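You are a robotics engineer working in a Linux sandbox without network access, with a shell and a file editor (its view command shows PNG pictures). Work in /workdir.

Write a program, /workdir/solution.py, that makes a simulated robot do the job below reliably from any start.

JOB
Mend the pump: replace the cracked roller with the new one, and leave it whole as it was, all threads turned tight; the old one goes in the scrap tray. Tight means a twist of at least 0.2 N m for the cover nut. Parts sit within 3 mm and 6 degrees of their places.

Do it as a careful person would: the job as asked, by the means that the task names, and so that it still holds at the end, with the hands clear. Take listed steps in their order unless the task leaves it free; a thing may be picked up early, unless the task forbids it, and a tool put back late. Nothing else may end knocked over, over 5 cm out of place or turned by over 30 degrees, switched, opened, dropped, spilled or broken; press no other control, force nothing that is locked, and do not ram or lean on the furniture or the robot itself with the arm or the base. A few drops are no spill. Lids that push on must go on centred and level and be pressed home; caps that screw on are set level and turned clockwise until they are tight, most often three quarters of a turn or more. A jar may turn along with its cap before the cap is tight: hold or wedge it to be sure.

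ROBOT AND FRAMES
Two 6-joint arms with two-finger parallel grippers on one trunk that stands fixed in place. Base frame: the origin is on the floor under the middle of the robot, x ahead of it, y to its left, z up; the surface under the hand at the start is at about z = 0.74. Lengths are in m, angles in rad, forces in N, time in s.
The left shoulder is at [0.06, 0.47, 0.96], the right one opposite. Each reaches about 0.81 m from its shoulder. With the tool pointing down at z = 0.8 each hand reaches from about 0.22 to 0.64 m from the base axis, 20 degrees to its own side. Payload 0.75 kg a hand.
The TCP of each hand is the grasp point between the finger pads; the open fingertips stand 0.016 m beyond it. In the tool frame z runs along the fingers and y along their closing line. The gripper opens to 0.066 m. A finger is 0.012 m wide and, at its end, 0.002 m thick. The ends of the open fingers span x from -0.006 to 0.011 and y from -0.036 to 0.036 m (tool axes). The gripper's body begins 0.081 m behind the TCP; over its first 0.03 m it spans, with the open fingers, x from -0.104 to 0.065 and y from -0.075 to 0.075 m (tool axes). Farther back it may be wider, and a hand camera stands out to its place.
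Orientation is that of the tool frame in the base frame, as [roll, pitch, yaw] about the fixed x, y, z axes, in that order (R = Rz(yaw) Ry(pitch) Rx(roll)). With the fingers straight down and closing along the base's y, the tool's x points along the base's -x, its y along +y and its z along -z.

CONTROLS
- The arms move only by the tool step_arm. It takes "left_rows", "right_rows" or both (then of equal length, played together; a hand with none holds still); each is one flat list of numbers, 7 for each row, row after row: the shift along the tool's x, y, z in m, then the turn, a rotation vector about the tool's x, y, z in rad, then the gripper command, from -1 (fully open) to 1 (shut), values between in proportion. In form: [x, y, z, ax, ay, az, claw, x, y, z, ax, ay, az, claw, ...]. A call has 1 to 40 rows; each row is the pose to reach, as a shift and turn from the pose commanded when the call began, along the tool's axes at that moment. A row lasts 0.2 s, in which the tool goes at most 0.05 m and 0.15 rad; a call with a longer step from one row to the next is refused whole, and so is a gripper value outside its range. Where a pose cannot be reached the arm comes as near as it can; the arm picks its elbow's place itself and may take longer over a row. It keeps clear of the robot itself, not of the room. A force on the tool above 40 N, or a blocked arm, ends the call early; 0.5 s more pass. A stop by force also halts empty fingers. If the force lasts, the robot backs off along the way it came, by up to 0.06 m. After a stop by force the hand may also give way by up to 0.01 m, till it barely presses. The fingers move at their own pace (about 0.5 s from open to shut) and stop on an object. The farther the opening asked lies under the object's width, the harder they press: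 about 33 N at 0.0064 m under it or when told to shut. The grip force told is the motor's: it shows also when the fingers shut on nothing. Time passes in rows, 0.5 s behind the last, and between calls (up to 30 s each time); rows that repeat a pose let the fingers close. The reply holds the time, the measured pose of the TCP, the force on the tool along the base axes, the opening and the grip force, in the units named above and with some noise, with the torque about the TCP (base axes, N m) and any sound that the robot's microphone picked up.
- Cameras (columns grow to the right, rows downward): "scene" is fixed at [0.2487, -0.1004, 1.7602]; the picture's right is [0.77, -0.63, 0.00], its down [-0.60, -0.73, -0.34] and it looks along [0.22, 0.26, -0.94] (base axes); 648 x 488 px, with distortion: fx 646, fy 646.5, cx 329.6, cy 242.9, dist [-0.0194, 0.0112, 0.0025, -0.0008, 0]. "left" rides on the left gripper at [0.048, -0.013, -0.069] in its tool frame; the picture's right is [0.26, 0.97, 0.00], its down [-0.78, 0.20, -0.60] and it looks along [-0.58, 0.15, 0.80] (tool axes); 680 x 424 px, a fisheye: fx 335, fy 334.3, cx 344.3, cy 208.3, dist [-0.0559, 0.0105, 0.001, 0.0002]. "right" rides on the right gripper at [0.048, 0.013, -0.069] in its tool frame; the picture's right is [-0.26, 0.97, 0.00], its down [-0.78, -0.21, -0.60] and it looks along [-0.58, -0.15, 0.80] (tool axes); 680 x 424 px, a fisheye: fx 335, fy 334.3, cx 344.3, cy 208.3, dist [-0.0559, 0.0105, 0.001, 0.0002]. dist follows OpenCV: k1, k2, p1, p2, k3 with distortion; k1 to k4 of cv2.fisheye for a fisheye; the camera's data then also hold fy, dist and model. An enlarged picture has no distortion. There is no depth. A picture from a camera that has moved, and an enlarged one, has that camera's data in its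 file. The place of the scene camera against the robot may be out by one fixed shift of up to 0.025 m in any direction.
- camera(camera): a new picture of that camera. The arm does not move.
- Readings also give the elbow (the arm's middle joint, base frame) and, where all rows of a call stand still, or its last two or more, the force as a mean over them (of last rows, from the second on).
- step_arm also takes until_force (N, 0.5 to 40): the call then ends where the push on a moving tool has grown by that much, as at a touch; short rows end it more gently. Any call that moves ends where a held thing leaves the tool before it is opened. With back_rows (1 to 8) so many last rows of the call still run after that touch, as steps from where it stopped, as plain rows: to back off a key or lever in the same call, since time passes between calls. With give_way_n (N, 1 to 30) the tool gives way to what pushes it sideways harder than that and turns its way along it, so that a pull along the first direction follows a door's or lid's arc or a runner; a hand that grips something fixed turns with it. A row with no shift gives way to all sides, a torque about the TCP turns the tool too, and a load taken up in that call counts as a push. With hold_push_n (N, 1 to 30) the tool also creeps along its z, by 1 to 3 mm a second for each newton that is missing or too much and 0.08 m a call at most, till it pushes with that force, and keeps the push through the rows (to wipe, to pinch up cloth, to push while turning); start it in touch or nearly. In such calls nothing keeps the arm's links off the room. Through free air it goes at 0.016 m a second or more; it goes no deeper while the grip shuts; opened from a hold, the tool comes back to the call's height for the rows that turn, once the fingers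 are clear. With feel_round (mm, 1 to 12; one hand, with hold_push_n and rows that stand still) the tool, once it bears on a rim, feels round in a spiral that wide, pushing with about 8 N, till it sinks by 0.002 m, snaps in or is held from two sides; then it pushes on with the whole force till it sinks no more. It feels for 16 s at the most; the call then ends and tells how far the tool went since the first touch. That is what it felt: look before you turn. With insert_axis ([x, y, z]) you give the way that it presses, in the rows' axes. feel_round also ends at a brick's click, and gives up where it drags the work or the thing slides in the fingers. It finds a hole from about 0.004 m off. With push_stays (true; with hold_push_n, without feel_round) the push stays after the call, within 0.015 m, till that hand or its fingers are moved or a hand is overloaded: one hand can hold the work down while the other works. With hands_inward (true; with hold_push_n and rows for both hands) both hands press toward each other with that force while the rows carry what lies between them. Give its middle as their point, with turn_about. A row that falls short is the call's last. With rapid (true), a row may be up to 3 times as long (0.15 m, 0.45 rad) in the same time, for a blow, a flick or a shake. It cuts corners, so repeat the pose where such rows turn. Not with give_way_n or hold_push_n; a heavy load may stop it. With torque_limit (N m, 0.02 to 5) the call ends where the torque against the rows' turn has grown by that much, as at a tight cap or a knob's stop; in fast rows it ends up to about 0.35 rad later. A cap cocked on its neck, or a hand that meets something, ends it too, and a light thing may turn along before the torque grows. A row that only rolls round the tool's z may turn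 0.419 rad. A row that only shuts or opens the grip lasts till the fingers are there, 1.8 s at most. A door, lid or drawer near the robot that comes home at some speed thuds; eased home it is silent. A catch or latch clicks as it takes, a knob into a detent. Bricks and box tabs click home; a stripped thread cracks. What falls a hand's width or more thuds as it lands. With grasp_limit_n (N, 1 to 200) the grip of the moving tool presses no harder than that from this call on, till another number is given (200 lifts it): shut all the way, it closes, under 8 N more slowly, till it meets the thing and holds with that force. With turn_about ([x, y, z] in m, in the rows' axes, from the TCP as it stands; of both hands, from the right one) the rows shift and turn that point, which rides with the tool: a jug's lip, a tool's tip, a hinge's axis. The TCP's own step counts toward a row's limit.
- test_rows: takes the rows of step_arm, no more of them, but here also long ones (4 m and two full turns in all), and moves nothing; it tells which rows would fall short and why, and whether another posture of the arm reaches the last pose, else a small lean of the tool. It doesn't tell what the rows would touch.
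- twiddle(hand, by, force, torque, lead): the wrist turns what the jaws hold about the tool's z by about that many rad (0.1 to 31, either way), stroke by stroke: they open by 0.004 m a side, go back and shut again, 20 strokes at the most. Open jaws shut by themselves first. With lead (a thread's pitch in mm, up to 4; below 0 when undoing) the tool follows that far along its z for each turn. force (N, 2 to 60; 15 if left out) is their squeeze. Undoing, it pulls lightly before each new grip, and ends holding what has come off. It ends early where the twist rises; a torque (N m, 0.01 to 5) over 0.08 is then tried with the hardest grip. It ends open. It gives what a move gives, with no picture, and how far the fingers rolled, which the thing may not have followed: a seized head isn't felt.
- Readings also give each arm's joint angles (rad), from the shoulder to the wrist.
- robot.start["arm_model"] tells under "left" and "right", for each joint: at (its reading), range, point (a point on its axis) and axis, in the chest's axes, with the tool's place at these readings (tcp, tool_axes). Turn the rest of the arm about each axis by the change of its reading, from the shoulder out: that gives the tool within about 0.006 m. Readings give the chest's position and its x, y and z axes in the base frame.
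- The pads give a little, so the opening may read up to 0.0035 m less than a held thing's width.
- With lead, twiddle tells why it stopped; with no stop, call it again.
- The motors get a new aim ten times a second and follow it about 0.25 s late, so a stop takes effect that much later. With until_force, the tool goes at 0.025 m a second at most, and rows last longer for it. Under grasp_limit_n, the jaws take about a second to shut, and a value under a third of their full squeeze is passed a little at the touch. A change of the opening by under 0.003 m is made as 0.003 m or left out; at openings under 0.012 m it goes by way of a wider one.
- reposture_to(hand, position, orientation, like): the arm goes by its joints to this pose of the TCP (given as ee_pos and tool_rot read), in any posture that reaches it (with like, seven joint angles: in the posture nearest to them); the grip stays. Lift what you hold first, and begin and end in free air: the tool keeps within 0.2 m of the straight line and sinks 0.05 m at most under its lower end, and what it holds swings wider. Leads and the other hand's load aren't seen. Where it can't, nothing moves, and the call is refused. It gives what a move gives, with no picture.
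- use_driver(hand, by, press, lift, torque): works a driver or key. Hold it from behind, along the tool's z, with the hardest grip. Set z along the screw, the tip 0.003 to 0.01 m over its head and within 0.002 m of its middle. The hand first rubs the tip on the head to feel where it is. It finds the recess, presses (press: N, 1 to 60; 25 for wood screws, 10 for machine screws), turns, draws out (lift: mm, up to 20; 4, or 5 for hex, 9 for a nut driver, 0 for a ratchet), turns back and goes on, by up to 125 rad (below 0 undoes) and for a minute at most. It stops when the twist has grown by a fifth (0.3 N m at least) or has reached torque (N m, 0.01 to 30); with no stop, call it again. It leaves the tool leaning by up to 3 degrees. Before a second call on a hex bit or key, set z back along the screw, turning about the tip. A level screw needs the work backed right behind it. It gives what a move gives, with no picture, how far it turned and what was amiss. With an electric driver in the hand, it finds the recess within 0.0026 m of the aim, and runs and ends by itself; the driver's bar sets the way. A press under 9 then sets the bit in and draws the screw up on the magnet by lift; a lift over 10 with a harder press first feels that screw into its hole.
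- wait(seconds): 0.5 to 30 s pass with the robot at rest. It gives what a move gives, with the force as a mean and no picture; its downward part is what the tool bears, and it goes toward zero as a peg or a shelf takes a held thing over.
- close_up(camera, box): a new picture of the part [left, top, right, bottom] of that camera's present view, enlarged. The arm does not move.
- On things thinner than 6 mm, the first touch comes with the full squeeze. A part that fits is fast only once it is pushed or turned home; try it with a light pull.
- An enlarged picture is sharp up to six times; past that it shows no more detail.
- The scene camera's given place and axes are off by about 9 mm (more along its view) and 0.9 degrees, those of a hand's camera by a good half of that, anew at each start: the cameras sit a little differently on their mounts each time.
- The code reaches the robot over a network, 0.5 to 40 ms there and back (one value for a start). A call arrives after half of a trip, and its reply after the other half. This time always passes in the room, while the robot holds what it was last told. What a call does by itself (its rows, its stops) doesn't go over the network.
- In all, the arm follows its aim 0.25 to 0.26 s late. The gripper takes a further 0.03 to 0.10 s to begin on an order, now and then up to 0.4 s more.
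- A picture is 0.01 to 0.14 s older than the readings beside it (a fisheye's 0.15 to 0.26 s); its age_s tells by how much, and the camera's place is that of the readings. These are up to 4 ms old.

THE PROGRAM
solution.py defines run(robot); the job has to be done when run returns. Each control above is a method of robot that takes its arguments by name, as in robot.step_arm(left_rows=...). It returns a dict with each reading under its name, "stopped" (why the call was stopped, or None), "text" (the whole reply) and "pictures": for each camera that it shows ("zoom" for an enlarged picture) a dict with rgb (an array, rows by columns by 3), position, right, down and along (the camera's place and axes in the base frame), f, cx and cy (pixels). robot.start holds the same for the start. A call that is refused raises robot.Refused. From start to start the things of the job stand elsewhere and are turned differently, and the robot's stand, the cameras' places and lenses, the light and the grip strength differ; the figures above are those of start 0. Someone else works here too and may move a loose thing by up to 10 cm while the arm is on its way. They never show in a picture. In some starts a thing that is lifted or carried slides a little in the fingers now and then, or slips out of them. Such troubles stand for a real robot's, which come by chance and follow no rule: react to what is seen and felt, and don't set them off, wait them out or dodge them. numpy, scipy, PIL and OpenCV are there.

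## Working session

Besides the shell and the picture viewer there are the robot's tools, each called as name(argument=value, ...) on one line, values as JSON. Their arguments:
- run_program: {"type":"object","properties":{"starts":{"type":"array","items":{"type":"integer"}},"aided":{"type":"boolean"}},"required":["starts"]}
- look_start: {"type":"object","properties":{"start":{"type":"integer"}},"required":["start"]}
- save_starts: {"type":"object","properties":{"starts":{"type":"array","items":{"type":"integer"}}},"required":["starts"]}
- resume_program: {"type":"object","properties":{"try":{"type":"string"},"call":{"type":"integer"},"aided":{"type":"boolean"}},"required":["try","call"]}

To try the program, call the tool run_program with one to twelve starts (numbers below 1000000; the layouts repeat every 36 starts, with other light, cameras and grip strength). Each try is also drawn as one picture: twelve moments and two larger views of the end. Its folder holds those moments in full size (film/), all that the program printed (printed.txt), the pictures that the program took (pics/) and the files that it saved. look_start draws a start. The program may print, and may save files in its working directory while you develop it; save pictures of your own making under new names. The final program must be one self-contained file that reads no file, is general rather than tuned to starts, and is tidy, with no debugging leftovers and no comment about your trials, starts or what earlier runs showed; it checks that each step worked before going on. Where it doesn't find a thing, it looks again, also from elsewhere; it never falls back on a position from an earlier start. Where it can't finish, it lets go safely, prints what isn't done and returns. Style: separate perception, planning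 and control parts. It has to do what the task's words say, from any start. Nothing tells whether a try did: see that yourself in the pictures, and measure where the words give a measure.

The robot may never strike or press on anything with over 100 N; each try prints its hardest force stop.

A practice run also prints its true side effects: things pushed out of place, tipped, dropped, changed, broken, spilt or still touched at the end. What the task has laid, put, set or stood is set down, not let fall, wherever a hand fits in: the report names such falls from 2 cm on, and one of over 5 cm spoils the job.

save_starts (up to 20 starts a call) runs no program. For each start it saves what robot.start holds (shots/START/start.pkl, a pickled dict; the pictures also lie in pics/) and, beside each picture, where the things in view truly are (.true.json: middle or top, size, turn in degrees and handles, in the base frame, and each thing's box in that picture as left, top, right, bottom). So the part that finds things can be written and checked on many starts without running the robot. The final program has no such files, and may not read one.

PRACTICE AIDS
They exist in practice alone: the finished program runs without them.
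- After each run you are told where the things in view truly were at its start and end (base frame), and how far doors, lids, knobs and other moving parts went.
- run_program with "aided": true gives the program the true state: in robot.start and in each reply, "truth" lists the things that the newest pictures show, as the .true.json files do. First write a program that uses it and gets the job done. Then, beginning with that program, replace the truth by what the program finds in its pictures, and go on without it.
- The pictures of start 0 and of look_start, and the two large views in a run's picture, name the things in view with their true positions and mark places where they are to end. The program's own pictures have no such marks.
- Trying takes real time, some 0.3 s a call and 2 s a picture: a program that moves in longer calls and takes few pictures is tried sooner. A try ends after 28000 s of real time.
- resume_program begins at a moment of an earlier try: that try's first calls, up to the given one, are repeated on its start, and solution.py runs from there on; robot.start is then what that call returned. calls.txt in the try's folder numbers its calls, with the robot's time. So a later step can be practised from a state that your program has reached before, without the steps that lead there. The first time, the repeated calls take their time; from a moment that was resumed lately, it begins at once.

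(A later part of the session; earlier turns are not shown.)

```bash
cd /workdir; wc runs/024*/log.txt; cut -c1-170 runs/024_start0/log.txt | head -330
```

```text
  470  6632 32071 runs/024_start0/log.txt
  208  2741 13192 runs/024_start2/log.txt
  678  9373 45263 total
STEP 0 find the pump, the new roller and the scrap tray t=0.0
mount 1.00
> search new roller scrap tray t=7
 ['stopped', 'text', 'taken', 'truth', 'pictures']
 # look 1 True 1 0.89/597 d[ 5.  -6.6 -6.6] [0.5 2.7 4.1]
  . fit new roller 0.42/48 d[-1.8 -0.6 -0.1] [ 0.  0. -0.]
  . fit new roller 0.94/170 d[24.1  5.9 -0.1] [ 0. -0.  0.]
 = see_on_bench new roller -> True TRUE [-130.  146.    0.] y-103 t0 | est [-132.   144.9   -0.5] y97 t0.1
 = see_on_bench scrap tray -> False 
 # look 2 True 1 0.80/695 d[-10.6  -0.2   2.4] [-0.4  0.2 -0.1]
  . fit scrap tray 0.93/175 d[  2.4 -37.   -0.7] [  0.3   0.  -12.3]
 = see_on_bench scrap tray -> True 
 # look 3 True 1 0.85/613 d[0.1 0.4 1.8] [-0.1  0.1 -0.2]
STEP 1 bring the pump within reach t=19.1
= slide_needed -> None
STEP 2 take off the left cover nut t=19.1
> unscrew left cover nut t=19
 # look 4 True 1 0.85/500 d[ 0.7 -0.5  0.3] [-0.  0.  0.]
   # look 5 True 1 0.83/373 d[-0.1 -0.1  0.3] [-0.   0.1 -0. ]
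   . fit left cover nut 0.98/47 d[-0.1  0.3  0.4] [-0.  -0.1  0. ]
  = offset_from_seat left cover nut -> [-0.3 -0.2  0.4] TRUE [-81.   1. 100.] y0 t0 | est [-82.   0. 100.] y0 t0.0
 = nut_height left cover nut -> 0.0004 TRUE [-81.   1. 100.] y0 t0 | est [-82.    0.  100.4] y0 t0.0
 ~ settle 6s [-1.1  0.5 -0.8] [0.2 0.2 0.1]
   # look 6 True 1 0.75/277 d[0.2 0.3 0.2] [-0.1 -0.1  0.4]
   . fit left cover nut 1.00/43 d[0.1 0.3 1.3] [-0.  0. -0.]
  = offset_from_seat left cover nut -> [-0.3  0.1  1.7] TRUE [-82.  -0. 101.] y109 t0 | est [-82.   -0.  100.4] y0 t0.0
 = nut_height left cover nut -> 0.0017 TRUE [-82.  -0. 101.] y109 t0 | est [-82.    0.  101.7] y0 t0.0
   # look 7 True 1 0.75/284 d[-0.4  0.2  0.2] [-0.1 -0.1 -0.3]
   . fit left cover nut 0.98/42 d[0.1 0.2 1.5] [-0.   0.1 -0. ]
  = offset_from_seat left cover nut -> [-0.2  0.   3.2] TRUE [-82.  -0. 103.] y-145 t0 | est [-82.    0.  101.7] y0 t0.0
 = nut_height left cover nut -> 0.0032 TRUE [-82.  -0. 103.] y-145 t0 | est [-82.    0.  103.2] y0 t0.0
   # look 8 True 1 0.74/281 d[0.1 0.1 0.1] [-0.  -0.   0.1]
   . fit left cover nut 0.95/39 d[0.1 0.3 1.5] [-0.  0. -0.]
  = offset_from_seat left cover nut -> [-0.3  0.1  4.6] TRUE [-82.  -0. 104.] y-39 t0 | est [-82.   -0.  103.2] y0 t0.0
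 = nut_height left cover nut -> 0.0046 TRUE [-82.  -0. 104.] y-39 t0 | est [-82.   -0.  104.6] y0 t0.0
   # look 9 True 1 0.73/279 d[-0.1 -0.  -0.1] [-0.  -0.   0.1]
   . fit left cover nut 0.95/42 d[0.1 0.2 1.2] [-0.1  0.  -0. ]
  = offset_from_seat left cover nut -> [-0.2  0.1  5.8] TRUE [-82.  -0. 105.] y63 t0 | est [-82.    0.  104.6] y0 t0.0
 = nut_height left cover nut -> 0.0058 TRUE [-82.  -0. 105.] y63 t0 | est [-82.    0.  105.8] y0 t0.0
   # look 10 True 1 0.74/284 d[0.4 0.1 0.2] [ 0.  -0.   0.2]
   . fit left cover nut 0.98/43 d[0.2 0.3 0.7] [-0. -0. -0.]
  = offset_from_seat left cover nut -> [-0.3  0.2  6.6] TRUE [-82.  -0. 106.] y170 t0 | est [-82.    0.  105.8] y0 t0.0
 = nut_height left cover nut -> 0.0060 TRUE [-82.  -0. 106.] y170 t0 | est [-82.   0. 106.] y0 t0.0
> take_from_pump left cover nut t=156
 # look 11 True 1 0.83/487 d[-0.3  0.5  0.1] [ 0.   0.  -0.1]
 # look 12 True 1 0.86/414 d[ 0.2 -0.3  0.1] [0. 0. 0.]
 = hold left cover nut -> None TRUE [-82.  -0. 106.] y170 t0 | est [-82.   -0.4 106. ] y0 t0.0
 > draw_off left cover nut t=167
  v off [-0.3  0.3 -2.3] z 130.4 F [ 1.3 -1.7 -3.3] w 24.0
  v off [ 0.6  0.4 -0.1] z 135.3 F [ 1.6 -1.6 -2. ] w 24.0
  v off [-1.7  1.3 -2. ] z 143.3 F [-0.6  0.  -2.7] w 24.0
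> park left cover nut t=171
  = parking cover -> [435.  297.  750.2] TRUE [ 0.  0. 94.] y0 t0 | est [ 0.  0. 95.] y0 t0.0
 = parking left cover nut None -> [327.  315.  750.2] TRUE [-83.  -2. 122.] y170 t1 | est [-83.2  -2.3 121.5] y0 t0.4
 > set_down left cover nut [327.1 315.  771.9] t=171
  v off [-0.5  0.7  1.2] z 21.8 F [-2.4  1.9  4.2] w 24.0
  v off [-0.2  0.7  4.1] z 21.7 F [-6.2  3.3 15.6] w 24.0
 # look 13 False 3 1.00/39 d[-0.6 -2.3  0.1] [-0.  -0.  -0.1]
  . fit left cover nut 1.00/96 d[0.3 0.3 0.4] [-0.  0. -0.]
 = see_on_bench left cover nut -> True TRUE [-192.  -96.    0.] y99 t0 | est [-191.5  -95.7    0.1] y-69 t0.0
STEP 3 take off the right cover nut t=186.3
> unscrew right cover nut t=186
 # look 14 True 1 0.90/157 d[-0.1  0.7 -0.6] [ 0.1 -0.   0.1]
   # look 15 True 1 0.86/124 d[-0.1 -0.3  0.1] [ 0. -0. -0.]
   . fit right cover nut 1.00/74 d[-0.   0.2  0.2] [-0. -0. -0.]
  = offset_from_seat right cover nut -> [-0.2 -0.   0.2] TRUE [ 82.   0. 100.] y0 t0 | est [ 82.   0. 100.] y0 t0.0
 = nut_height right cover nut -> 0.0002 TRUE [ 82.   0. 100.] y0 t0 | est [ 82.    0.  100.2] y0 t0.0
   # look 16 True 1 0.84/125 d[-0.3 -0.2 -0. ] [ 0. -0. -0.]
   . fit right cover nut 1.00/71 d[0.1 0.2 1.4] [-0.1  0.   0. ]
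  = offset_from_seat right cover nut -> [-0.2  0.   1.6] TRUE [ 82.   0. 101.] y102 t0 | est [ 82.    0.  100.2] y0 t0.0
 = nut_height right cover nut -> 0.0016 TRUE [ 82.   0. 101.] y102 t0 | est [ 82.    0.  101.6] y0 t0.0
   # look 17 True 1 0.86/130 d[-0.2 -0.4  0.1] [ 0.  -0.  -0.2]
   . fit right cover nut 0.97/66 d[0.1 0.2 1.3] [-0.   0.1 -0. ]
  = offset_from_seat right cover nut -> [-0.2  0.   2.9] TRUE [ 82.  -1. 103.] y-144 t0 | est [ 82.   -0.  101.6] y0 t0.0
 = nut_height right cover nut -> 0.0029 TRUE [ 82.  -1. 103.] y-144 t0 | est [ 82.   -0.  102.9] y0 t0.0
   # look 18 True 1 0.84/129 d[-1.1 -0.3 -0. ] [ 0.  -0.  -0.5]
   . fit right cover nut 1.00/70 d[0.1 0.1 1.3] [-0.1 -0.  -0. ]
  = offset_from_seat right cover nut -> [-0.1  0.1  4.2] TRUE [ 82.   1. 104.] y-34 t0 | est [ 82.    0.  102.9] y0 t0.0
 = nut_height right cover nut -> 0.0042 TRUE [ 82.   1. 104.] y-34 t0 | est [ 82.   -0.  104.2] y0 t0.0
   # look 19 True 1 0.83/128 d[-0.1 -0.8 -0. ] [-0.  -0.1 -0.5]
   . fit right cover nut 1.00/69 d[0.  0.2 1.3] [-0. -0. -0.]
  = offset_from_seat right cover nut -> [-0.2  0.   5.4] TRUE [ 81.   1. 105.] y72 t0 | est [ 82.    0.  104.2] y0 t0.0
 = nut_height right cover nut -> 0.0054 TRUE [ 81.   1. 105.] y72 t0 | est [ 82.   -0.  105.4] y0 t0.0
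   # look 20 True 1 0.85/126 d[-0.4  0.1 -0.1] [ 0.  -0.  -0.1]
   . fit right cover nut 1.00/61 d[-0.1 -0.1  0.6] [-0.1  0.1  0. ]
  = offset_from_seat right cover nut -> [ 0.1 -0.1  6. ] TRUE [ 81.  -0. 106.] y-170 t0 | est [ 82.   -0.  105.4] y0 t0.0
 = nut_height right cover nut -> 0.0060 TRUE [ 81.  -0. 106.] y-170 t0 | est [ 82.   0. 106.] y0 t0.0
> take_from_pump right cover nut t=327
 # look 21 True 1 0.88/156 d[-0.6  0.2  0. ] [0.  0.  0.2]
 # look 22 True 1 0.83/125 d[-0.4 -0.3  0. ] [ 0.  -0.1  0.1]
 = hold right cover nut -> None TRUE [ 82.  -0. 106.] y-170 t0 | est [ 82.    0.3 106. ] y0 t0.0
 > draw_off right cover nut t=340
  v off [-0.2  0.  -1.7] z 132.9 F [-0.4  1.  -1.6] w 24.0
  v off [-0.4  0.3 -4.6] z 133.2 F [ 0.7 -1.2 -2.3] w 24.0
  v off [-0.4  0.2 -2. ] z 136.3 F [-0.4 -0.2 -2.8] w 24.0
  v off [0.1 0.1 0.1] z 146.4 F [ 0.5 -1.1 -3.1] w 24.0
> park right cover nut t=345
  = parking cover -> [435. 297. 750.] TRUE [-0.  1. 94.] y0 t0 | est [-0. -0. 95.] y0 t0.0
 = parking right cover nut None -> [552. 288. 750.] TRUE [ 81.   1. 123.] y-170 t0 | est [ 81.8   0.4 122.8] y0 t0.1
 > set_down right cover nut [551.5 288.2 773.7] t=345
  v off [-1.2  0.4 -0.8] z 21.9 F [-4.2  1.5  2. ] w 24.0
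  v off [-0.   0.1  2.3] z 21.9 F [-4.3  0.7  4.4] w 24.0
  v off [0.2 0.1 5.3] z 21.9 F [-5.8  1.9 10. ] w 24.0
 # look 23 False 2 1.00/13 d[-0.3 -0.2  0.1] [0.  0.  0.1]
  . fit right cover nut 1.00/96 d[-0.5  0.1 -1. ] [-0. -0.  0.]
 = see_on_bench right cover nut -> True TRUE [-189.  130.    0.] y-93 t0 | est [-187.7  129.8   -1.2] y75 t0.1
STEP 4 take off the cover t=361.8
> take_from_pump cover t=362
 # look 24 True 1 0.83/296 d[0.3 0.3 0.1] [ 0.  -0.  -0.1]
 # look 25 True 1 0.74/204 d[0.1 0.  0.1] [0. 0. 0.]
 = hold cover -> None TRUE [ 0.  0. 96.] y0 t0 | est [-0.   0.5 95. ] y0 t0.0
 > draw_off cover t=379
  v off [-0.6  0.4 -3.1] z 180.7 F [-0.2 -0.1 -2.8] w 13.2
  v off [-0.4  0.  -0.8] z 184.9 F [ 0.2 -0.4 -3.1] w 13.2
  v off [-0.2  0.2  0.7] z 195.5 F [ 1.7 -1.6 -2.6] w 13.2
  v off [-0.5 -0.6 -0.7] z 204.9 F [-1.9  2.7 -1.1] w 13.2
> park cover t=385
 = parking cover None -> [435. 297. 750.] TRUE [  1.   0. 122.] y0 t0 | est [  0.6   0.1 121.1] y0 t0.0
 > set_down cover [435.5 296.9 833.8] t=385
  v off [-0.2 -0.7  0.3] z 83.1 F [ 0.4 -0.3 -0.2] w 13.2
  v off [ 0.  -0.4  3.1] z 82.8 F [-1.9  1.9 11.7] w 13.2
 # look 26 False 4 1.00/48 d[-0.7 -0.8 -0.2] [-0.   0.   0.2]
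  . fit cover 1.00/126 d[-0.2 -0.1 -0.4] [0.2 0.1 0.2]
 = see_on_bench cover -> True TRUE [-183.   13.   -0.] y117 t0 | est [-183.3   12.1   -0.4] y116 t0.2
STEP 5 take off the shaft cap t=401.1
> take_from_pump shaft cap t=401
 # look 27 True 1 0.84/350 d[-0.4 -0.2 -0.1] [0.  0.1 0.1]
 # look 28 True 1 0.88/276 d[-0.4  0.1 -0.3] [0.  0.1 0. ]
 = hold shaft cap -> None TRUE [  0.   0. 133.] y0 t0 | est [  0.3  -0.  133. ] y0 t0.0
 > draw_off shaft cap t=413
  ! t=413.9 None pop False w 23.0 F [ 0.2 -1.2 -3.1]
  v off [-0.1  0.4 -2.5] z 154.1 F [ 0.2 -1.2 -3.1] w 23.0
  v off [-0.1 -0.1 -2.5] z 156.6 F [ 0.8 -1.1 -1.8] w 23.0
  v off [-0.4  1.4 -0.8] z 165.8 F [ 2.4 -1.1 -1.4] w 23.0
> park shaft cap t=417
 = parking shaft cap None -> [363.  351.  750.1] TRUE [ -1.  -1. 148.] y0 t0 | est [ -1.2  -0.6 147.2] y0 t0.4
 > set_down shaft cap [363.1 351.  768.7] t=417
  v off [0.4 0.  0.1] z 18.0 F [ 1.4 -1.2  1.9] w 23.0
  v off [0.6 0.1 2.9] z 17.8 F [-2.   0.6 16. ] w 23.0
  v off [0.8 0.1 5.8] z 17.8 F [-5.2  3.4 24.6] w 23.0
 # look 29 False 2 0.47/14 d[ 0.1 -0.5  0.4] [-0.  -0.  -0.1]
  . fit shaft cap 0.96/92 d[-0.1 -0.4 -0.7] [ 0.  0. -0.]
 = see_on_bench shaft cap -> True TRUE [-230.  -63.    0.] y-36 t0 | est [-229.3  -63.4   -0.4] y-37 t0.0
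STEP 6 take off the roller plate t=431.5
> take_from_pump roller plate t=432
 # look 30 True 1 0.95/308 d[ 0.2 -0.1  0.2] [-0.  0.  0.]
 # look 31 True 1 0.83/222 d[ 0.  -0.1 -0. ] [-0.  0.  0.]
 = hold roller plate -> None TRUE [  0.   0. 112.] y0 t0 | est [  0.2  -0.  112. ] y0 t0.0
 > draw_off roller plate t=445
  v off [-0.6  0.4 -3. ] z 136.3 F [ 1.6 -2.6 -2.7] w 21.1
  v off [-0.7  0.2 -1.4] z 139.9 F [ 0.5 -1.5 -4.2] w 21.1
  v off [-0.7  0.2  0.3] z 150.1 F [ 0.4 -1.3 -2.8] w 21.1
  v off [-0.5  0.3 -0.1] z 160.0 F [ 0.5 -0.3 -2.2] w 21.1
  v off [-0.  -0.   0.7] z 170.8 F [ 0.   0.7 -2.7] w 21.1
> park roller plate t=452
 = parking roller plate None -> [408.  405.  750.1] TRUE [  0.   0. 149.] y0 t0 | est [  0.2  -0.  148.5] y0 t0.1
 > set_down roller plate [407.8 405.1 772.3] t=452
  v off [ 0.7 -0.7  0.5] z 21.8 F [0.6 0.4 1.9] w 21.1
  v off [ 0.6 -0.7  2.8] z 21.1 F [-2.  -0.7 14.3] w 20.9
  v off [ 0.8 -0.6  5.8] z 21.1 F [-5.7  0.8 21.1] w 21.1
 # look 32 False 4 0.13/14 d[11.6 -4.7  0.1] [ 0.  -0.   1.9]
  . fit roller plate 0.84/162 d[ 0.4 -0.2 -0.8] [  0.    0.  -12.7]
 = see_on_bench roller plate -> True TRUE [-288.  -25.   -0.] y-4 t0 | est [-287.5  -24.    -0.6] y-5 t0.0
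STEP 7 put the cracked roller in the scrap tray t=468.2
# look 33 True 1 0.93/316 d[-0.4  0.1  0.1] [-0.   0.1  0. ]
= see_rollers -> True
> take_from_pump cracked roller t=475
 # look 34 True 1 0.71/331 d[ 0.2 -0.2  0.1] [-0.   0.  -0.1]
 # look 35 True 1 0.73/267 d[-0.2 -0.1 -0. ] [-0.1 -0.  -0.1]
 = hold cracked roller -> None TRUE [ -0. -25.  82.] y0 t0 | est [  0. -25.  82.] y0 t0.0
 > draw_off cracked roller t=483
  v off [-0.6  0.1 -3.4] z 117.2 F [ 1.8 -1.3 -2.5] w 20.9
  v off [-0.4  0.4 -1.9] z 120.3 F [ 3.  -2.6 -4.2] w 20.9
  v off [-0.4  0.1 -0.1] z 130.3 F [ 2.3 -2.5 -3.5] w 20.9
  v off [-0.2  0.3 -0.5] z 139.7 F [ 0.2 -1.6 -2.5] w 20.9
  v off [-0.2  0.3  0.3] z 150.0 F [ 0.3 -0.1 -2.3] w 20.9
  v off [-0.3  0.4  0.1] z 160.2 F [ 0.1 -0.3 -2.6] w 20.9
= scrap_pose cracked roller -> None TRUE [ -0. -25. 126.] y0 t0 | est [ -0.4 -25.4 126.5] y0 t0.2
> park cracked roller . t=492
 = parking cracked roller . -> [327.   -9.  749.9] cpu 2.2 TRUE [ -0. -25. 126.] y0 t0 | est [ -0.4 -25.4 126.5] y0 t0.2
 > set_down cracked roller [326.9  -9.3 783.6] t=492
  v off [0.1 1.1 1.1] z 33.8 F [-3.1  8.1  4.2] w 20.9
  v off [0.2 1.  4.1] z 33.8 F [-3.3  7.5  7.5] w 20.9
 # look 36 True 1 0.89/77 d[ 0.4 -0.   0.1] [0.  0.  0.1]
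  . fit cracked roller 0.88/135 d[-0.7  0.4 -0.9] [ 0.1  0.  -0. ]
 = see_on_bench cracked roller -> True TRUE [130. -63.   0.] y-99 t0 | est [130.4 -62.8  -0.8] y-99 t0.1
mount 0.96
> search cracked roller t=523
 # look 37 True 1 0.89/301 d[ -8.6 -11.   -5.1] [-1.4  2.1 -0. ]
  . fit cracked roller 0.90/158 d[ 3.2  2.1 -0.2] [ 0.  -0.1  0. ]
 = see_on_bench cracked roller -> True TRUE [130. -63.   0.] y-99 t0 | est [130.  -62.5  -0.1] y-99 t0.1
 # look 38 True 1 0.88/586 d[-0.2 -1.3 -0.2] [0.1 0.1 0.2]
> take_from_bench cracked roller t=529
 # look 39 False 3 0.54/134 d[-1.8 -0.3  0.1] [ 0.2 -0.   0.2]
  . fit cracked roller 0.80/140 d[-2.8 -1.9 -0.4] [ 0.2 -0.1  0. ]
 = see_on_bench cracked roller -> True TRUE [130. -63.   0.] y-99 t0 | est [130.9 -64.6  -0.2] y-99 t0.2
 # look 40 False 2 0.96/23 d[-0.9 -0.2 -0.3] [ 0.  -0.  -0.2]
  . fit cracked roller 0.76/133 d[-0.4 -0.1 -0.3] [ 0.2 -0.2 -0. ]
 = see_on_bench cracked roller -> True TRUE [130. -63.   0.] y-99 t0 | est [130.9 -64.9  -0.2] y-99 t0.2
 = hold cracked roller -> None TRUE [129. -63.   0.] y-99 t0 | est [130.8 -65.3  -0.2] y-99 t0.2
= scrap_pose cracked roller -> [522.8 -88.3 789.3] TRUE [130. -63.  20.] y-99 t0 | est [131.9 -65.7  19.8] y-99 t0.2
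# look 41 True 1 0.83/108 d[-1.8  0.1 -1. ] [ 0.  -0.2  0.3]
 . fit scrap tray 0.79/120 d[ 3.   1.9 -1.5] [ 0. -0. -1.]
= see_on_bench scrap tray -> True TRUE [172. 151.   0.] y4 t0 | est [173.4 150.9  -1.5] y-176 t0.0
= scrap_pose cracked roller -> [525.4 -86.4 787.1] TRUE [188. 141. 103.] y-124 t7 | est [188.1 141.8 102.1] y-126 t7.5
> set_down cracked roller [525.4 -86.4 787.1] t=549
 v off [-0.   0.2  1.5] z 37.2 F [2.5 1.5 5.3] w 20.6
 v off [0.9 1.  4.5] z 37.1 F [ 0.6 -0.1  6.3] w 20.6
STEP 8 fit the new roller t=559.5
> take_from_bench new roller t=566
 # look 42 False 2 1.00/14 d[-0.  0.  0.] [-0.   0.  -0.4]
  . fit new roller 0.87/151 d[ 0.8  3.5 -1. ] [ 0.1 -0.   0. ]
 = see_on_bench new roller -> True TRUE [-134.  146.    0.] y-103 t0 | est [-132.9  147.1   -1.1] y95 t0.1
 # look 43 False 2 0.00/0 d[0. 0. 0.] [0. 0. 0.]
  . fit new roller 0.90/158 d[ 0.3 -0.4 -1.6] [-0.1 -0.  -0. ]
 = see_on_bench new roller -> True TRUE [-134.  146.    0.] y-103 t0 | est [-132.5  147.4   -1.7] y95 t0.1
 = hold new roller -> None TRUE [-135.  146.    0.] y-103 t0 | est [-133.4  147.7   -1.7] y95 t0.1
> put_in_pump new roller t=582
 # look 44 True 1 0.83/350 d[0.6 0.3 0.1] [-0.  -0.1 -0.6]
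  . fit new roller 0.86/95 d[-0.2 -0.   0. ] [ 0.3  0.2 -0. ]
 = see_in_hand new roller -> True TRUE [ -1. -25. 168.] y-83 t0 | est [ -1.  -24.9 167.8] y115 t0.2
 # look 45 True 1 0.90/305 d[-0.2 -0.1  0.1] [-0.  0.  0.]
  . fit new roller 0.79/87 d[ 0. -0.  0.] [-0.1  0.1 -0. ]
 = see_in_hand new roller -> True TRUE [ -0. -24. 135.] y-83 t0 | est [ -0.2 -24.1 135. ] y115 t0.1
  v off [ 0.1 -0.4  0.8] z 150.0 F [ 1.3 -0.7  1.3] w 20.6
  v off [-0.1 -0.2  0.7] z 143.8 F [ 1.  -0.6  1.2] w 20.6
  v off [-0.1 -0.   0.3] z 137.4 F [ 1.  -0.2  1. ] w 20.6
  v off [-0.3 -0.2  0.5] z 131.6 F [ 1.1 -0.7  1.2] w 20.6
  v off [-0.2 -0.2  0.3] z 125.5 F [0.1 0.2 1.3] w 20.6
  v off [ 0.  -0.2  0.2] z 119.3 F [-0.2 -0.8  1.7] w 20.6
  v off [ 0.  -0.2  1.6] z 114.7 F [-1.   0.6  8.1] w 20.6
 = lower new roller . 0.0820 0.0060 -> True TRUE [ -0. -25.  82.] y-83 t0 | est [  0.2 -24.9  81.6] y114 t0.2
 # look 46 False 4 0.67/295 d[-0.1 -0.4  0.2] [-0.1 -0.  -0.1]
MISHAP Mishap('the pump does not show') t=604
> search t=606
 # look 47 True 1 0.92/384 d[1.  0.3 0.2] [-0.1  0.  -0.1]
STEP 8 fit the new roller t=610.6
> take_from_pump new roller t=611
 # look 48 True 1 0.71/371 d[-0.4 -0.4  0.3] [0. 0. 0.]
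 # look 49 True 1 0.72/263 d[-0.3 -0.1  0.1] [-0.  -0.  -0.1]
 = hold new roller -> None TRUE [  1. -25.  83.] y-83 t0 | est [  0.5 -25.   82. ] y0 t0.0
 > draw_off new roller t=624
  v off [-0.4  0.7 -2.4] z 119.1 F [ 1.4 -1.5 -2.1] w 20.6
  v off [-0.5  0.4 -0.5] z 123.6 F [ 0.6  0.7 -2.7] w 20.6
  v off [ 0.1  0.1 -0.4] z 133.2 F [ 0.6  0.  -2.7] w 20.6
  v off [-0.1  0.6 -0.3] z 143.0 F [-0.1 -0.1 -2.6] w 20.6
  v off [-0.2 -1.   0.6] z 153.5 F [-0.3  0.4 -2.6] w 20.6
  v off [ 0.1 -0.2  0.1] z 163.6 F [-0.6  0.3 -2. ] w 20.6
> put_in_pump new roller t=633
 # look 50 True 1 0.83/347 d[-0.1  0.1  0.1] [-0.  -0.   0.1]
  . fit new roller 0.82/80 d[ 0.4 -0.1 -0. ] [ 0.4  0.1 -0. ]
 = see_in_hand new roller -> True TRUE [ -0. -25. 166.] y-83 t0 | est [ -0.3 -24.9 165.4] y0 t0.1
 # look 51 True 1 0.86/297 d[-0.   0.1  0.1] [ 0.  -0.  -0.1]
  . fit new roller 0.83/90 d[-0.1  0.   0.1] [ 0.2 -0.1 -0. ]
 = see_in_hand new roller -> True TRUE [  1. -24. 137.] y-83 t1 | est [  0.9 -23.4 136.3] y0 t0.5
  v off [ 1.8 -0.6  4.1] z 154.4 F [ 0.3 -0.9  1.9] w 20.6
  v off [ 2.4 -1.4  8.7] z 153.1 F [ 0.4 -0.1 12. ] w 20.6
 = lower new roller . 0.0820 0.0060 -> False TRUE [  1. -23. 119.] y-83 t1 | est [  1.5 -22.1 118.7] y0 t1.0
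 > draw_off new roller t=644
  v off [ 0.  -0.1 -1.2] z 156.9 F [ 0.4 -0.2 -2.2] w 20.6
  v off [0.  0.  0.7] z 162.6 F [ 0.   0.  -1.9] w 20.6
 # look 52 True 1 0.90/303 d[-0.1 -0.2  0.2] [-0.  -0.   0.1]
  . fit new roller 0.76/82 d[-0.1 -0.   0.3] [-0.  -0.1 -0. ]
 = see_in_hand new roller -> True TRUE [ -0. -25. 131.] y-83 t0 | est [ -0.8 -24.4 130.6] y0 t0.3
  v off [ 0.6 -0.4  1.6] z 151.7 F [0.6 0.8 1.4] w 20.6
  v off [ 0.8 -0.2  1.1] z 145.2 F [0.2 0.  1.8] w 20.6
  v off [ 0.5  0.1 -0.2] z 137.9 F [ 1.1 -1.2  1. ] w 20.6
  v off [0.6 0.  1.3] z 133.4 F [ 0.3 -0.6  1.6] w 20.6
  v off [ 0.7 -0.2  1.4] z 127.5 F [ 1.2 -0.9  1.5] w 20.6
  v off [ 0.6 -0.2  0.9] z 121.0 F [-0.4  0.   1.7] w 20.6
  v off [ 0.6 -0.2  1.7] z 115.8 F [-0.6  1.9  9.6] w 20.6
 = lower new roller . 0.0820 0.0060 -> True TRUE [  1. -25.  82.] y-83 t0 | est [  0.2 -24.4  81.7] y0 t0.2
 # look 53 True 1 0.69/305 d[-0.   0.1  0.1] [-0.  0. -0.]
 . fit new roller 0.65/106 d[ 0.7 -0.4 -0.8] [-0.3 -0.1  0. ]
= offset_from_seat new roller -> [ 0.4  0.9 -0.8] TRUE [  1. -25.  82.] y-83 t0 | est [ -0. -25.  82.] y0 t0.0
STEP 9 fit the roller plate t=666.2
> take_from_bench roller plate t=666
 # look 54 False 4 0.14/19 d[-5.2  6.3 -0.1] [  0.    0.  -12.4]
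  . fit roller plate 0.83/183 d[ 0.7  1.2 -0.7] [ 0.  -0.1 13.1]
 = see_on_bench roller plate -> True TRUE [-288.  -25.   -0.] y-4 t0 | est [-288.1  -24.3   -0.7] y-4 t0.1
 # look 55 False 2 0.00/0 d[0. 0. 0.] [0. 0. 0.]
  . fit roller plate 0.67/108 d[-0.2 -0.3 -0.6] [  0.1  -0.2 -11.7]
 = see_on_bench roller plate -> True TRUE [-288.  -25.   -0.] y-4 t0 | est [-287.8  -24.4   -0.6] y-3 t0.3
 = hold roller plate -> None TRUE [-288.  -25.   -0.] y-4 t0 | est [-288.1  -24.4   -0.6] y-3 t0.3
> put_in_pump roller plate t=684
 # look 56 True 1 0.85/311 d[0.1 0.1 0.1] [0.1 0.  0.2]
  . fit roller plate 0.85/97 d[-0.3 -0.   0.1] [ 0.3 -0.2 -0.2]
 = see_in_hand roller plate -> True TRUE [ -4.   1. 166.] y0 t0 | est [ -4.5   0.2 166.1] y0 t0.9
 # look 57 True 1 0.84/307 d[-0.2  0.4  0. ] [ 0.1  0.  -0.1]
  . fit roller plate 0.77/88 d[ 0.  -0.  -0.1] [-0.1 -0.1 -0.2]
 = see_in_hand roller plate -> True TRUE [  1.   2. 156.] y0 t1 | est [  1.    2.  155.5] y0 t0.5
  v off [0.6 0.4 1.2] z 163.7 F [-0.7 -0.3  1.3] w 20.9
  v off [0.6 0.2 2.4] z 158.9 F [ 0.9 -1.5 -0.1] w 20.9
  v off [ 0.7 -0.1  1.3] z 151.8 F [ 0.5 -0.6  0.9] w 20.9
  v off [ 0.7 -0.5  1.7] z 146.2 F [ 0.7 -1.2  2.3] w 20.9
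  v off [ 0.7 -0.4  1.8] z 140.3 F [-0.7  0.1  0.7] w 20.9
  v off [ 0.7 -0.6  2.7] z 135.2 F [-0.5  0.6  5. ] w 20.9
 = lower roller plate . 0.1120 0.0060 -> True TRUE [  0.   0. 112.] y0 t1 | est [  0.5   0.7 112.7] y0 t0.1
 # look 58 True 1 0.82/287 d[ 0.3 -0.2 -0.1] [-0.   0.1  0. ]
 . fit roller plate 0.93/110 d[-0.  -0.2  0.4] [ 0.1 -0.7 -0.3]
= offset_from_seat roller plate -> [0.1 0.3 0.4] TRUE [  0.   0. 112.] y0 t0 | est [  0.   0. 112.] y0 t0.0
STEP 10 fit the shaft cap t=707.3
> take_from_bench shaft cap t=707
 # look 59 False 4 0.18/30 d[-6.1 -7.3 -0. ] [-0.   0.   4.5]
  . fit shaft cap 0.94/90 d[ 0.8  0.5 -0.5] [0. 0. 0.]
 = see_on_bench shaft cap -> True TRUE [-230.  -63.    0.] y-36 t0 | est [-229.4  -63.4   -0.5] y-37 t0.1
 # look 60 False 2 0.00/0 d[0. 0. 0.] [0. 0. 0.]
  . fit shaft cap 0.97/93 d[ 0.  0. -1.] [-0.  0. -0.]
 = see_on_bench shaft cap -> True TRUE [-230.  -63.    0.] y-36 t0 | est [-229.5  -63.4   -0.9] y-37 t0.0
 = hold shaft cap -> None TRUE [-230.  -63.    1.] y-36 t0 | est [-229.9  -63.3   -0.9] y-37 t0.0
> put_in_pump shaft cap t=725
 # look 61 True 1 0.86/334 d[ 0.  -0.1 -0.1] [ 0.  0. -0.]
  . fit shaft cap 0.94/48 d[ 0.4 -0.2  1.4] [-0.1 -0.1  0. ]
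 = see_in_hand shaft cap -> True TRUE [ -3.   1. 167.] y-15 t1 | est [ -2.6   0.4 166.6] y-16 t0.7
 # look 62 True 1 0.90/336 d[-0.3  0.2  0.1] [ 0.  0. -0.]
  . fit shaft cap 0.96/49 d[-0. -0.  0.] [-0.1 -0.1 -0. ]
 = see_in_hand shaft cap -> True TRUE [ -0.   1. 156.] y-15 t0 | est [  0.5   1.1 156.1] y-16 t0.4
  v off [ 0.  -0.5  2.1] z 160.7 F [-0.6  0.6  0.4] w 22.6
  v off [-0.  -0.4  3.4] z 156.0 F [ 1.2 -1.   1.9] w 22.6
  v off [-0.  -0.5  4. ] z 153.1 F [ 1.  -0.1  4.6] w 22.8
  v off [ 0.2 -0.7  6.3] z 152.9 F [-0.6  1.4 11.4] w 22.8
  ! t=743.2 None snap False w 22.8 F [-1.9  2.4 13.9]
  v off [-0.1 -0.4  7.9] z 152.0 F [-1.9  2.4 13.9] w 22.8
  v off [-0.  -0.4 10.3] z 151.9 F [-2.   3.2 17.1] w 22.8
 = lower shaft cap . 0.1330 0.0120 -> True TRUE [  0.   0. 133.] y-14 t0 | est [  0.5   0.1 133.3] y-16 t0.5
 # look 63 True 1 0.85/381 d[0.2 0.1 0.1] [0.  0.  0.1]
 . fit shaft cap 0.93/89 d[-0.1 -0.1  0.1] [-0.   0.2  0. ]
= offset_from_seat shaft cap -> [ 0.1 -0.2  0.1] TRUE [  0.   0. 133.] y-14 t0 | est [ -0.   0. 133.] y0 t0.0
STEP 11 fit the cover t=748.2
> take_from_bench cover t=748
```

```bash
cd /workdir; tail -n +331 runs/024_start0/log.txt | grep -v "fit \|nut_height\|look.*True" | cut -c1-150; echo; grep -A22 "STEP 7" runs/024_start2/log.txt | head -24 | cut -c1-150; grep "look.*True" runs/024_start2/log.txt | awk '{printf "%s:%s ",$3,$6}'
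```

```text
 # look 64 False 4 1.00/60 d[ 0.1 -0.2 -0.1] [-0.  0.  0.]
 = see_on_bench cover -> True TRUE [-183.   13.   -0.] y117 t0 | est [-183.6   13.5   -0.2] y116 t0.1
 # look 65 False 4 0.89/24 d[ 0.2 -0.3  0.1] [-0.  -0.  -0.1]
 = see_on_bench cover -> True TRUE [-183.   13.   -0.] y117 t0 | est [-183.3   13.5   -0.7] y116 t0.0
 = hold cover -> None TRUE [-184.   13.    1.] y117 t0 | est [-183.5   13.4   -0.7] y116 t0.0
> put_in_pump cover t=763
 = see_in_hand cover -> True TRUE [ -0.   1. 171.] y0 t1 | est [  0.2   1.5 171.7] y0 t0.5
 = see_in_hand cover -> True TRUE [ -1.  -0. 128.] y0 t0 | est [ -0.8   0.2 128.2] y0 t0.2
  v off [-0.  -0.5 -0.5] z 191.7 F [ 3.9 -3.8 -0.4] w 13.2
  v off [0.1 0.1 0.2] z 186.5 F [ 0.6 -0.6  1.1] w 13.2
  v off [ 0.4 -0.1  1.4] z 181.7 F [ 0.4 -0.1  0.9] w 13.2
  v off [0.2 0.3 2.5] z 178.3 F [ 0.2 -0.1  5.2] w 13.2
 = lower cover . 0.0950 0.0060 -> True TRUE [-1. -0. 96.] y0 t0 | est [ 0.1  0.4 95. ] y0 t0.3
= offset_from_seat cover -> [-0.5  0.1 -0. ] TRUE [-1. -0. 94.] y0 t0 | est [ 0. -0. 95.] y0 t0.0
STEP 12 screw on the right cover nut t=783.0
> take_from_bench right cover nut t=783
 # look 69 False 2 1.00/11 d[-0.6  0.1  0. ] [0.  0.  0.2]
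 = see_on_bench right cover nut -> False TRUE [-168.   37.    0.] y-106 t0 | est [-185.9  128.8   -1.2] y75 t0.1
MISHAP Mishap('the right cover nut is no longer where it was') t=791
> search t=792
STEP 12 screw on the right cover nut t=799.0
> take_from_bench right cover nut t=799
 > search right cover nut t=799
  = see_on_bench right cover nut -> True TRUE [-168.   37.    0.] y-106 t0 | est [-168.3   36.8   -0.1] y96 t0.0
 # look 72 False 4 0.13/19 d[  5.3 -14.8   0. ] [-0.  -0.   1.7]
 = see_on_bench right cover nut -> True TRUE [-168.   37.    0.] y-106 t0 | est [-167.7   36.    -0.4] y96 t0.1
 # look 73 False 2 1.00/12 d[-0.  -0.5  0.1] [-0.  -0.  -0.1]
 = see_on_bench right cover nut -> True TRUE [-168.   37.    0.] y-106 t0 | est [-167.2   36.    -0. ] y96 t0.1
 = hold right cover nut -> None TRUE [-169.   37.    0.] y-106 t0 | est [-167.9   35.8   -0. ] y96 t0.1
> put_in_pump right cover nut t=814
 = see_in_hand right cover nut -> True TRUE [ 81.   2. 199.] y147 t1 | est [ 81.2   2.2 199.7] y-10 t0.5
 = see_in_hand right cover nut -> True TRUE [ 81.   1. 126.] y145 t0 | est [ 81.4   0.2 125.5] y-10 t0.2
  v off [-0.1 -0.7  1.9] z 133.2 F [ 1.4 -1.4 -1.4] w 24.0
  v off [ 0.1 -0.7  4.3] z 130.2 F [ 1.4 -1.2  0.8] w 24.0
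 = lower right cover nut . 0.1060 0.0060 -> True TRUE [ 82.   1. 108.] y145 t1 | est [ 82.9   0.3 107.8] y-10 t0.6
> run_down right cover nut t=833
  = offset_from_seat right cover nut -> [-0.2 -0.   6.2] TRUE [ 81.   1. 106.] y148 t0 | est [ 82.  -0. 106.] y0 t0.0
  = offset_from_seat right cover nut -> [-0.1 -0.1  4.8] TRUE [ 82.   1. 105.] y43 t0 | est [ 82.   0. 106.] y0 t0.0
   # look 78 False 3 0.68/216 d[0.2 0.  0.1] [-0.   0.  -0.1]
MISHAP Mishap('the pump does not show') t=886
> search t=888
STEP 12 screw on the right cover nut t=892.7
> run_down right cover nut t=899
  = offset_from_seat right cover nut -> [-0.2 -0.2  3.7] TRUE [ 81.   1. 103.] y-61 t0 | est [ 82.    0.  104.8] y0 t0.0
  = offset_from_seat right cover nut -> [-0.1 -0.1  2.2] TRUE [ 82.   1. 102.] y-167 t0 | est [ 82.    0.  103.7] y0 t0.0
  = offset_from_seat right cover nut -> [-0.1 -0.1  1.3] TRUE [ 82.   1. 101.] y-158 t0 | est [ 82.    0.  102.2] y0 t0.0
> tighten right cover nut t=947
 ! t=1015.5 stopped in row 3 (left hand): the torque grew by the amount asked; the commanded pose is now the measured one None False w 24.0 F [ 3.2 -3
 = wring -> 0.3450
= offset_from_seat right cover nut -> [-0.1 -0.1  0.1] TRUE [ 82.   1. 100.] y122 t0 | est [ 82.  -0. 100.] y0 t0.0
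STEP 13 screw on the left cover nut t=1044.1
> take_from_bench left cover nut t=1044
 = see_on_bench left cover nut -> True TRUE [-192.  -98.    0.] y101 t0 | est [-193.7  -97.6    0.2] y-68 t0.0
 # look 86 False 2 1.00/27 d[-0.2 -0.1  0. ] [-0.  -0.  -0.1]
 = see_on_bench left cover nut -> True TRUE [-192.  -98.    0.] y101 t0 | est [-193.6  -98.1    0.4] y-68 t0.0
 = hold left cover nut -> None TRUE [-192.  -97.    0.] y99 t0 | est [-193.8  -97.4    0.4] y-68 t0.0
> put_in_pump left cover nut t=1066
 = see_in_hand left cover nut -> True TRUE [-87.   3. 196.] y83 t1 | est [-86.9   3.  196. ] y-85 t0.6
 = see_in_hand left cover nut -> True TRUE [-81.   1. 123.] y81 t0 | est [-80.6   0.9 123.6] y-86 t0.3
  v off [0.6 0.2 2.4] z 133.5 F [ 0.6 -1.1  3.8] w 24.2
  v off [0.  0.  2.6] z 128.3 F [ 0.2 -0.5  9.2] w 24.2
 = lower left cover nut . 0.1060 0.0060 -> True TRUE [-81.  -1. 106.] y81 t0 | est [-82.1   0.  106.1] y-86 t0.4
> run_down left cover nut t=1080
  = offset_from_seat left cover nut -> [-0.3 -0.2  6.4] TRUE [-81.  -1. 106.] y81 t0 | est [-82.  -0. 106.] y0 t0.0
  = offset_from_seat left cover nut -> [-0.1 -0.2  5.4] TRUE [-81.  -1. 105.] y-22 t0 | est [-82.  -0. 106.] y0 t0.0
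  = offset_from_seat left cover nut -> [-0.2 -0.3  4. ] TRUE [-81.  -1. 103.] y-132 t0 | est [-82.   -0.  105.4] y0 t0.0
  = offset_from_seat left cover nut -> [-0.1 -0.2  2.7] TRUE [-82.  -1. 102.] y122 t0 | est [-82.  -0. 104.] y0 t0.0
  = offset_from_seat left cover nut -> [-0.1 -0.3  1.5] TRUE [-82.  -1. 101.] y13 t0 | est [-82.    0.  102.7] y0 t0.0
  = offset_from_seat left cover nut -> [-0.1 -0.1  0.7] TRUE [-82.  -1. 100.] y-159 t0 | est [-82.    0.  101.5] y0 t0.0
> tighten left cover nut t=1196
 ! t=1219.0 stopped in row 3 (left hand): the torque grew by the amount asked; the commanded pose is now the measured one None False w 24.2 F [-1.2  1
 ~ settle 7s [-0.9  0.1 -0.5] [0.2 0.2 0.1]
 = wring -> 0.2950
= offset_from_seat left cover nut -> [-0.2 -0.2  0.4] TRUE [-82.  -2. 100.] y56 t0 | est [-82.  -0. 100.] y0 t0.0
STEP 14 slide the pump back to its place t=1250.8
END t=1256

STEP 7 put the cracked roller in the scrap tray t=556.0
# look 36 True 1 0.96/251 d[-0.2 -0.4 -0.1] [ 0.   0.  -0.1]
= see_rollers -> True
> take_from_pump cracked roller t=562
 # look 37 False 3 0.63/303 d[ 0.3 -0.  -0. ] [0. 0. 0.]
MISHAP Mishap('the pump does not show') t=566
> search t=568
 # look 38 True 1 0.75/522 d[ 0.  -1.3 -0.6] [ 0.   0.1 -0.2]
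STEP 7 put the cracked roller in the scrap tray t=572.0
> take_from_pump cracked roller t=572
 # look 39 False 3 0.65/313 d[0.3 0.8 0. ] [ 0.  -0.   0.2]
MISHAP Mishap('the pump does not show') t=577
> search t=579
 # look 40 True 1 0.74/521 d[ 0.1 -0.1 -0.5] [0.1 0.  0. ]
STEP 7 put the cracked roller in the scrap tray t=583.2
> take_from_pump cracked roller t=583
 # look 41 False 3 0.65/315 d[-0.1  0.8  0. ] [ 0.1 -0.   0. ]
MISHAP Mishap('the pump does not show') t=588
> search t=590
 # look 42 True 1 0.75/518 d[-0.   0.  -0.2] [0.1 0.  0. ]
STEP 7 put the cracked roller in the scrap tray t=593.9
> take_from_pump cracked roller t=594
 # look 43 False 3 0.65/316 d[-0.1  0.8 -0.2] [ 0.1 -0.  -0. ]
MISHAP Mishap('the pump does not show') t=598
1:0.88/786 2:0.87/752 3:0.83/312 4:0.80/202 5:0.87/479 6:0.81/471 7:0.74/336 8:0.76/280 9:0.73/267 10:0.71/263 11:0.73/273 12:0.72/267 13:0.85/490 14:0.78/373 15:0.74/70 16:0.88/127 17:0.79/104 18:0.84/110 19:0.87/114 20:0.83/104 21:0.86/113 22:0.85/112 23:0.85/113 24:0.90/140 25:0.85/109 26:0.91/101 27:0.87/236 28:0.78/149 29:0.91/86 30:0.89/327 31:0.90/233 32:0.92/105 33:0.99/249 34:0.87/179 36:0.96/251 38:0.75/522 40:0.74/521 42:0.75/518 44:0.73/511 46:0.74/515 
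```

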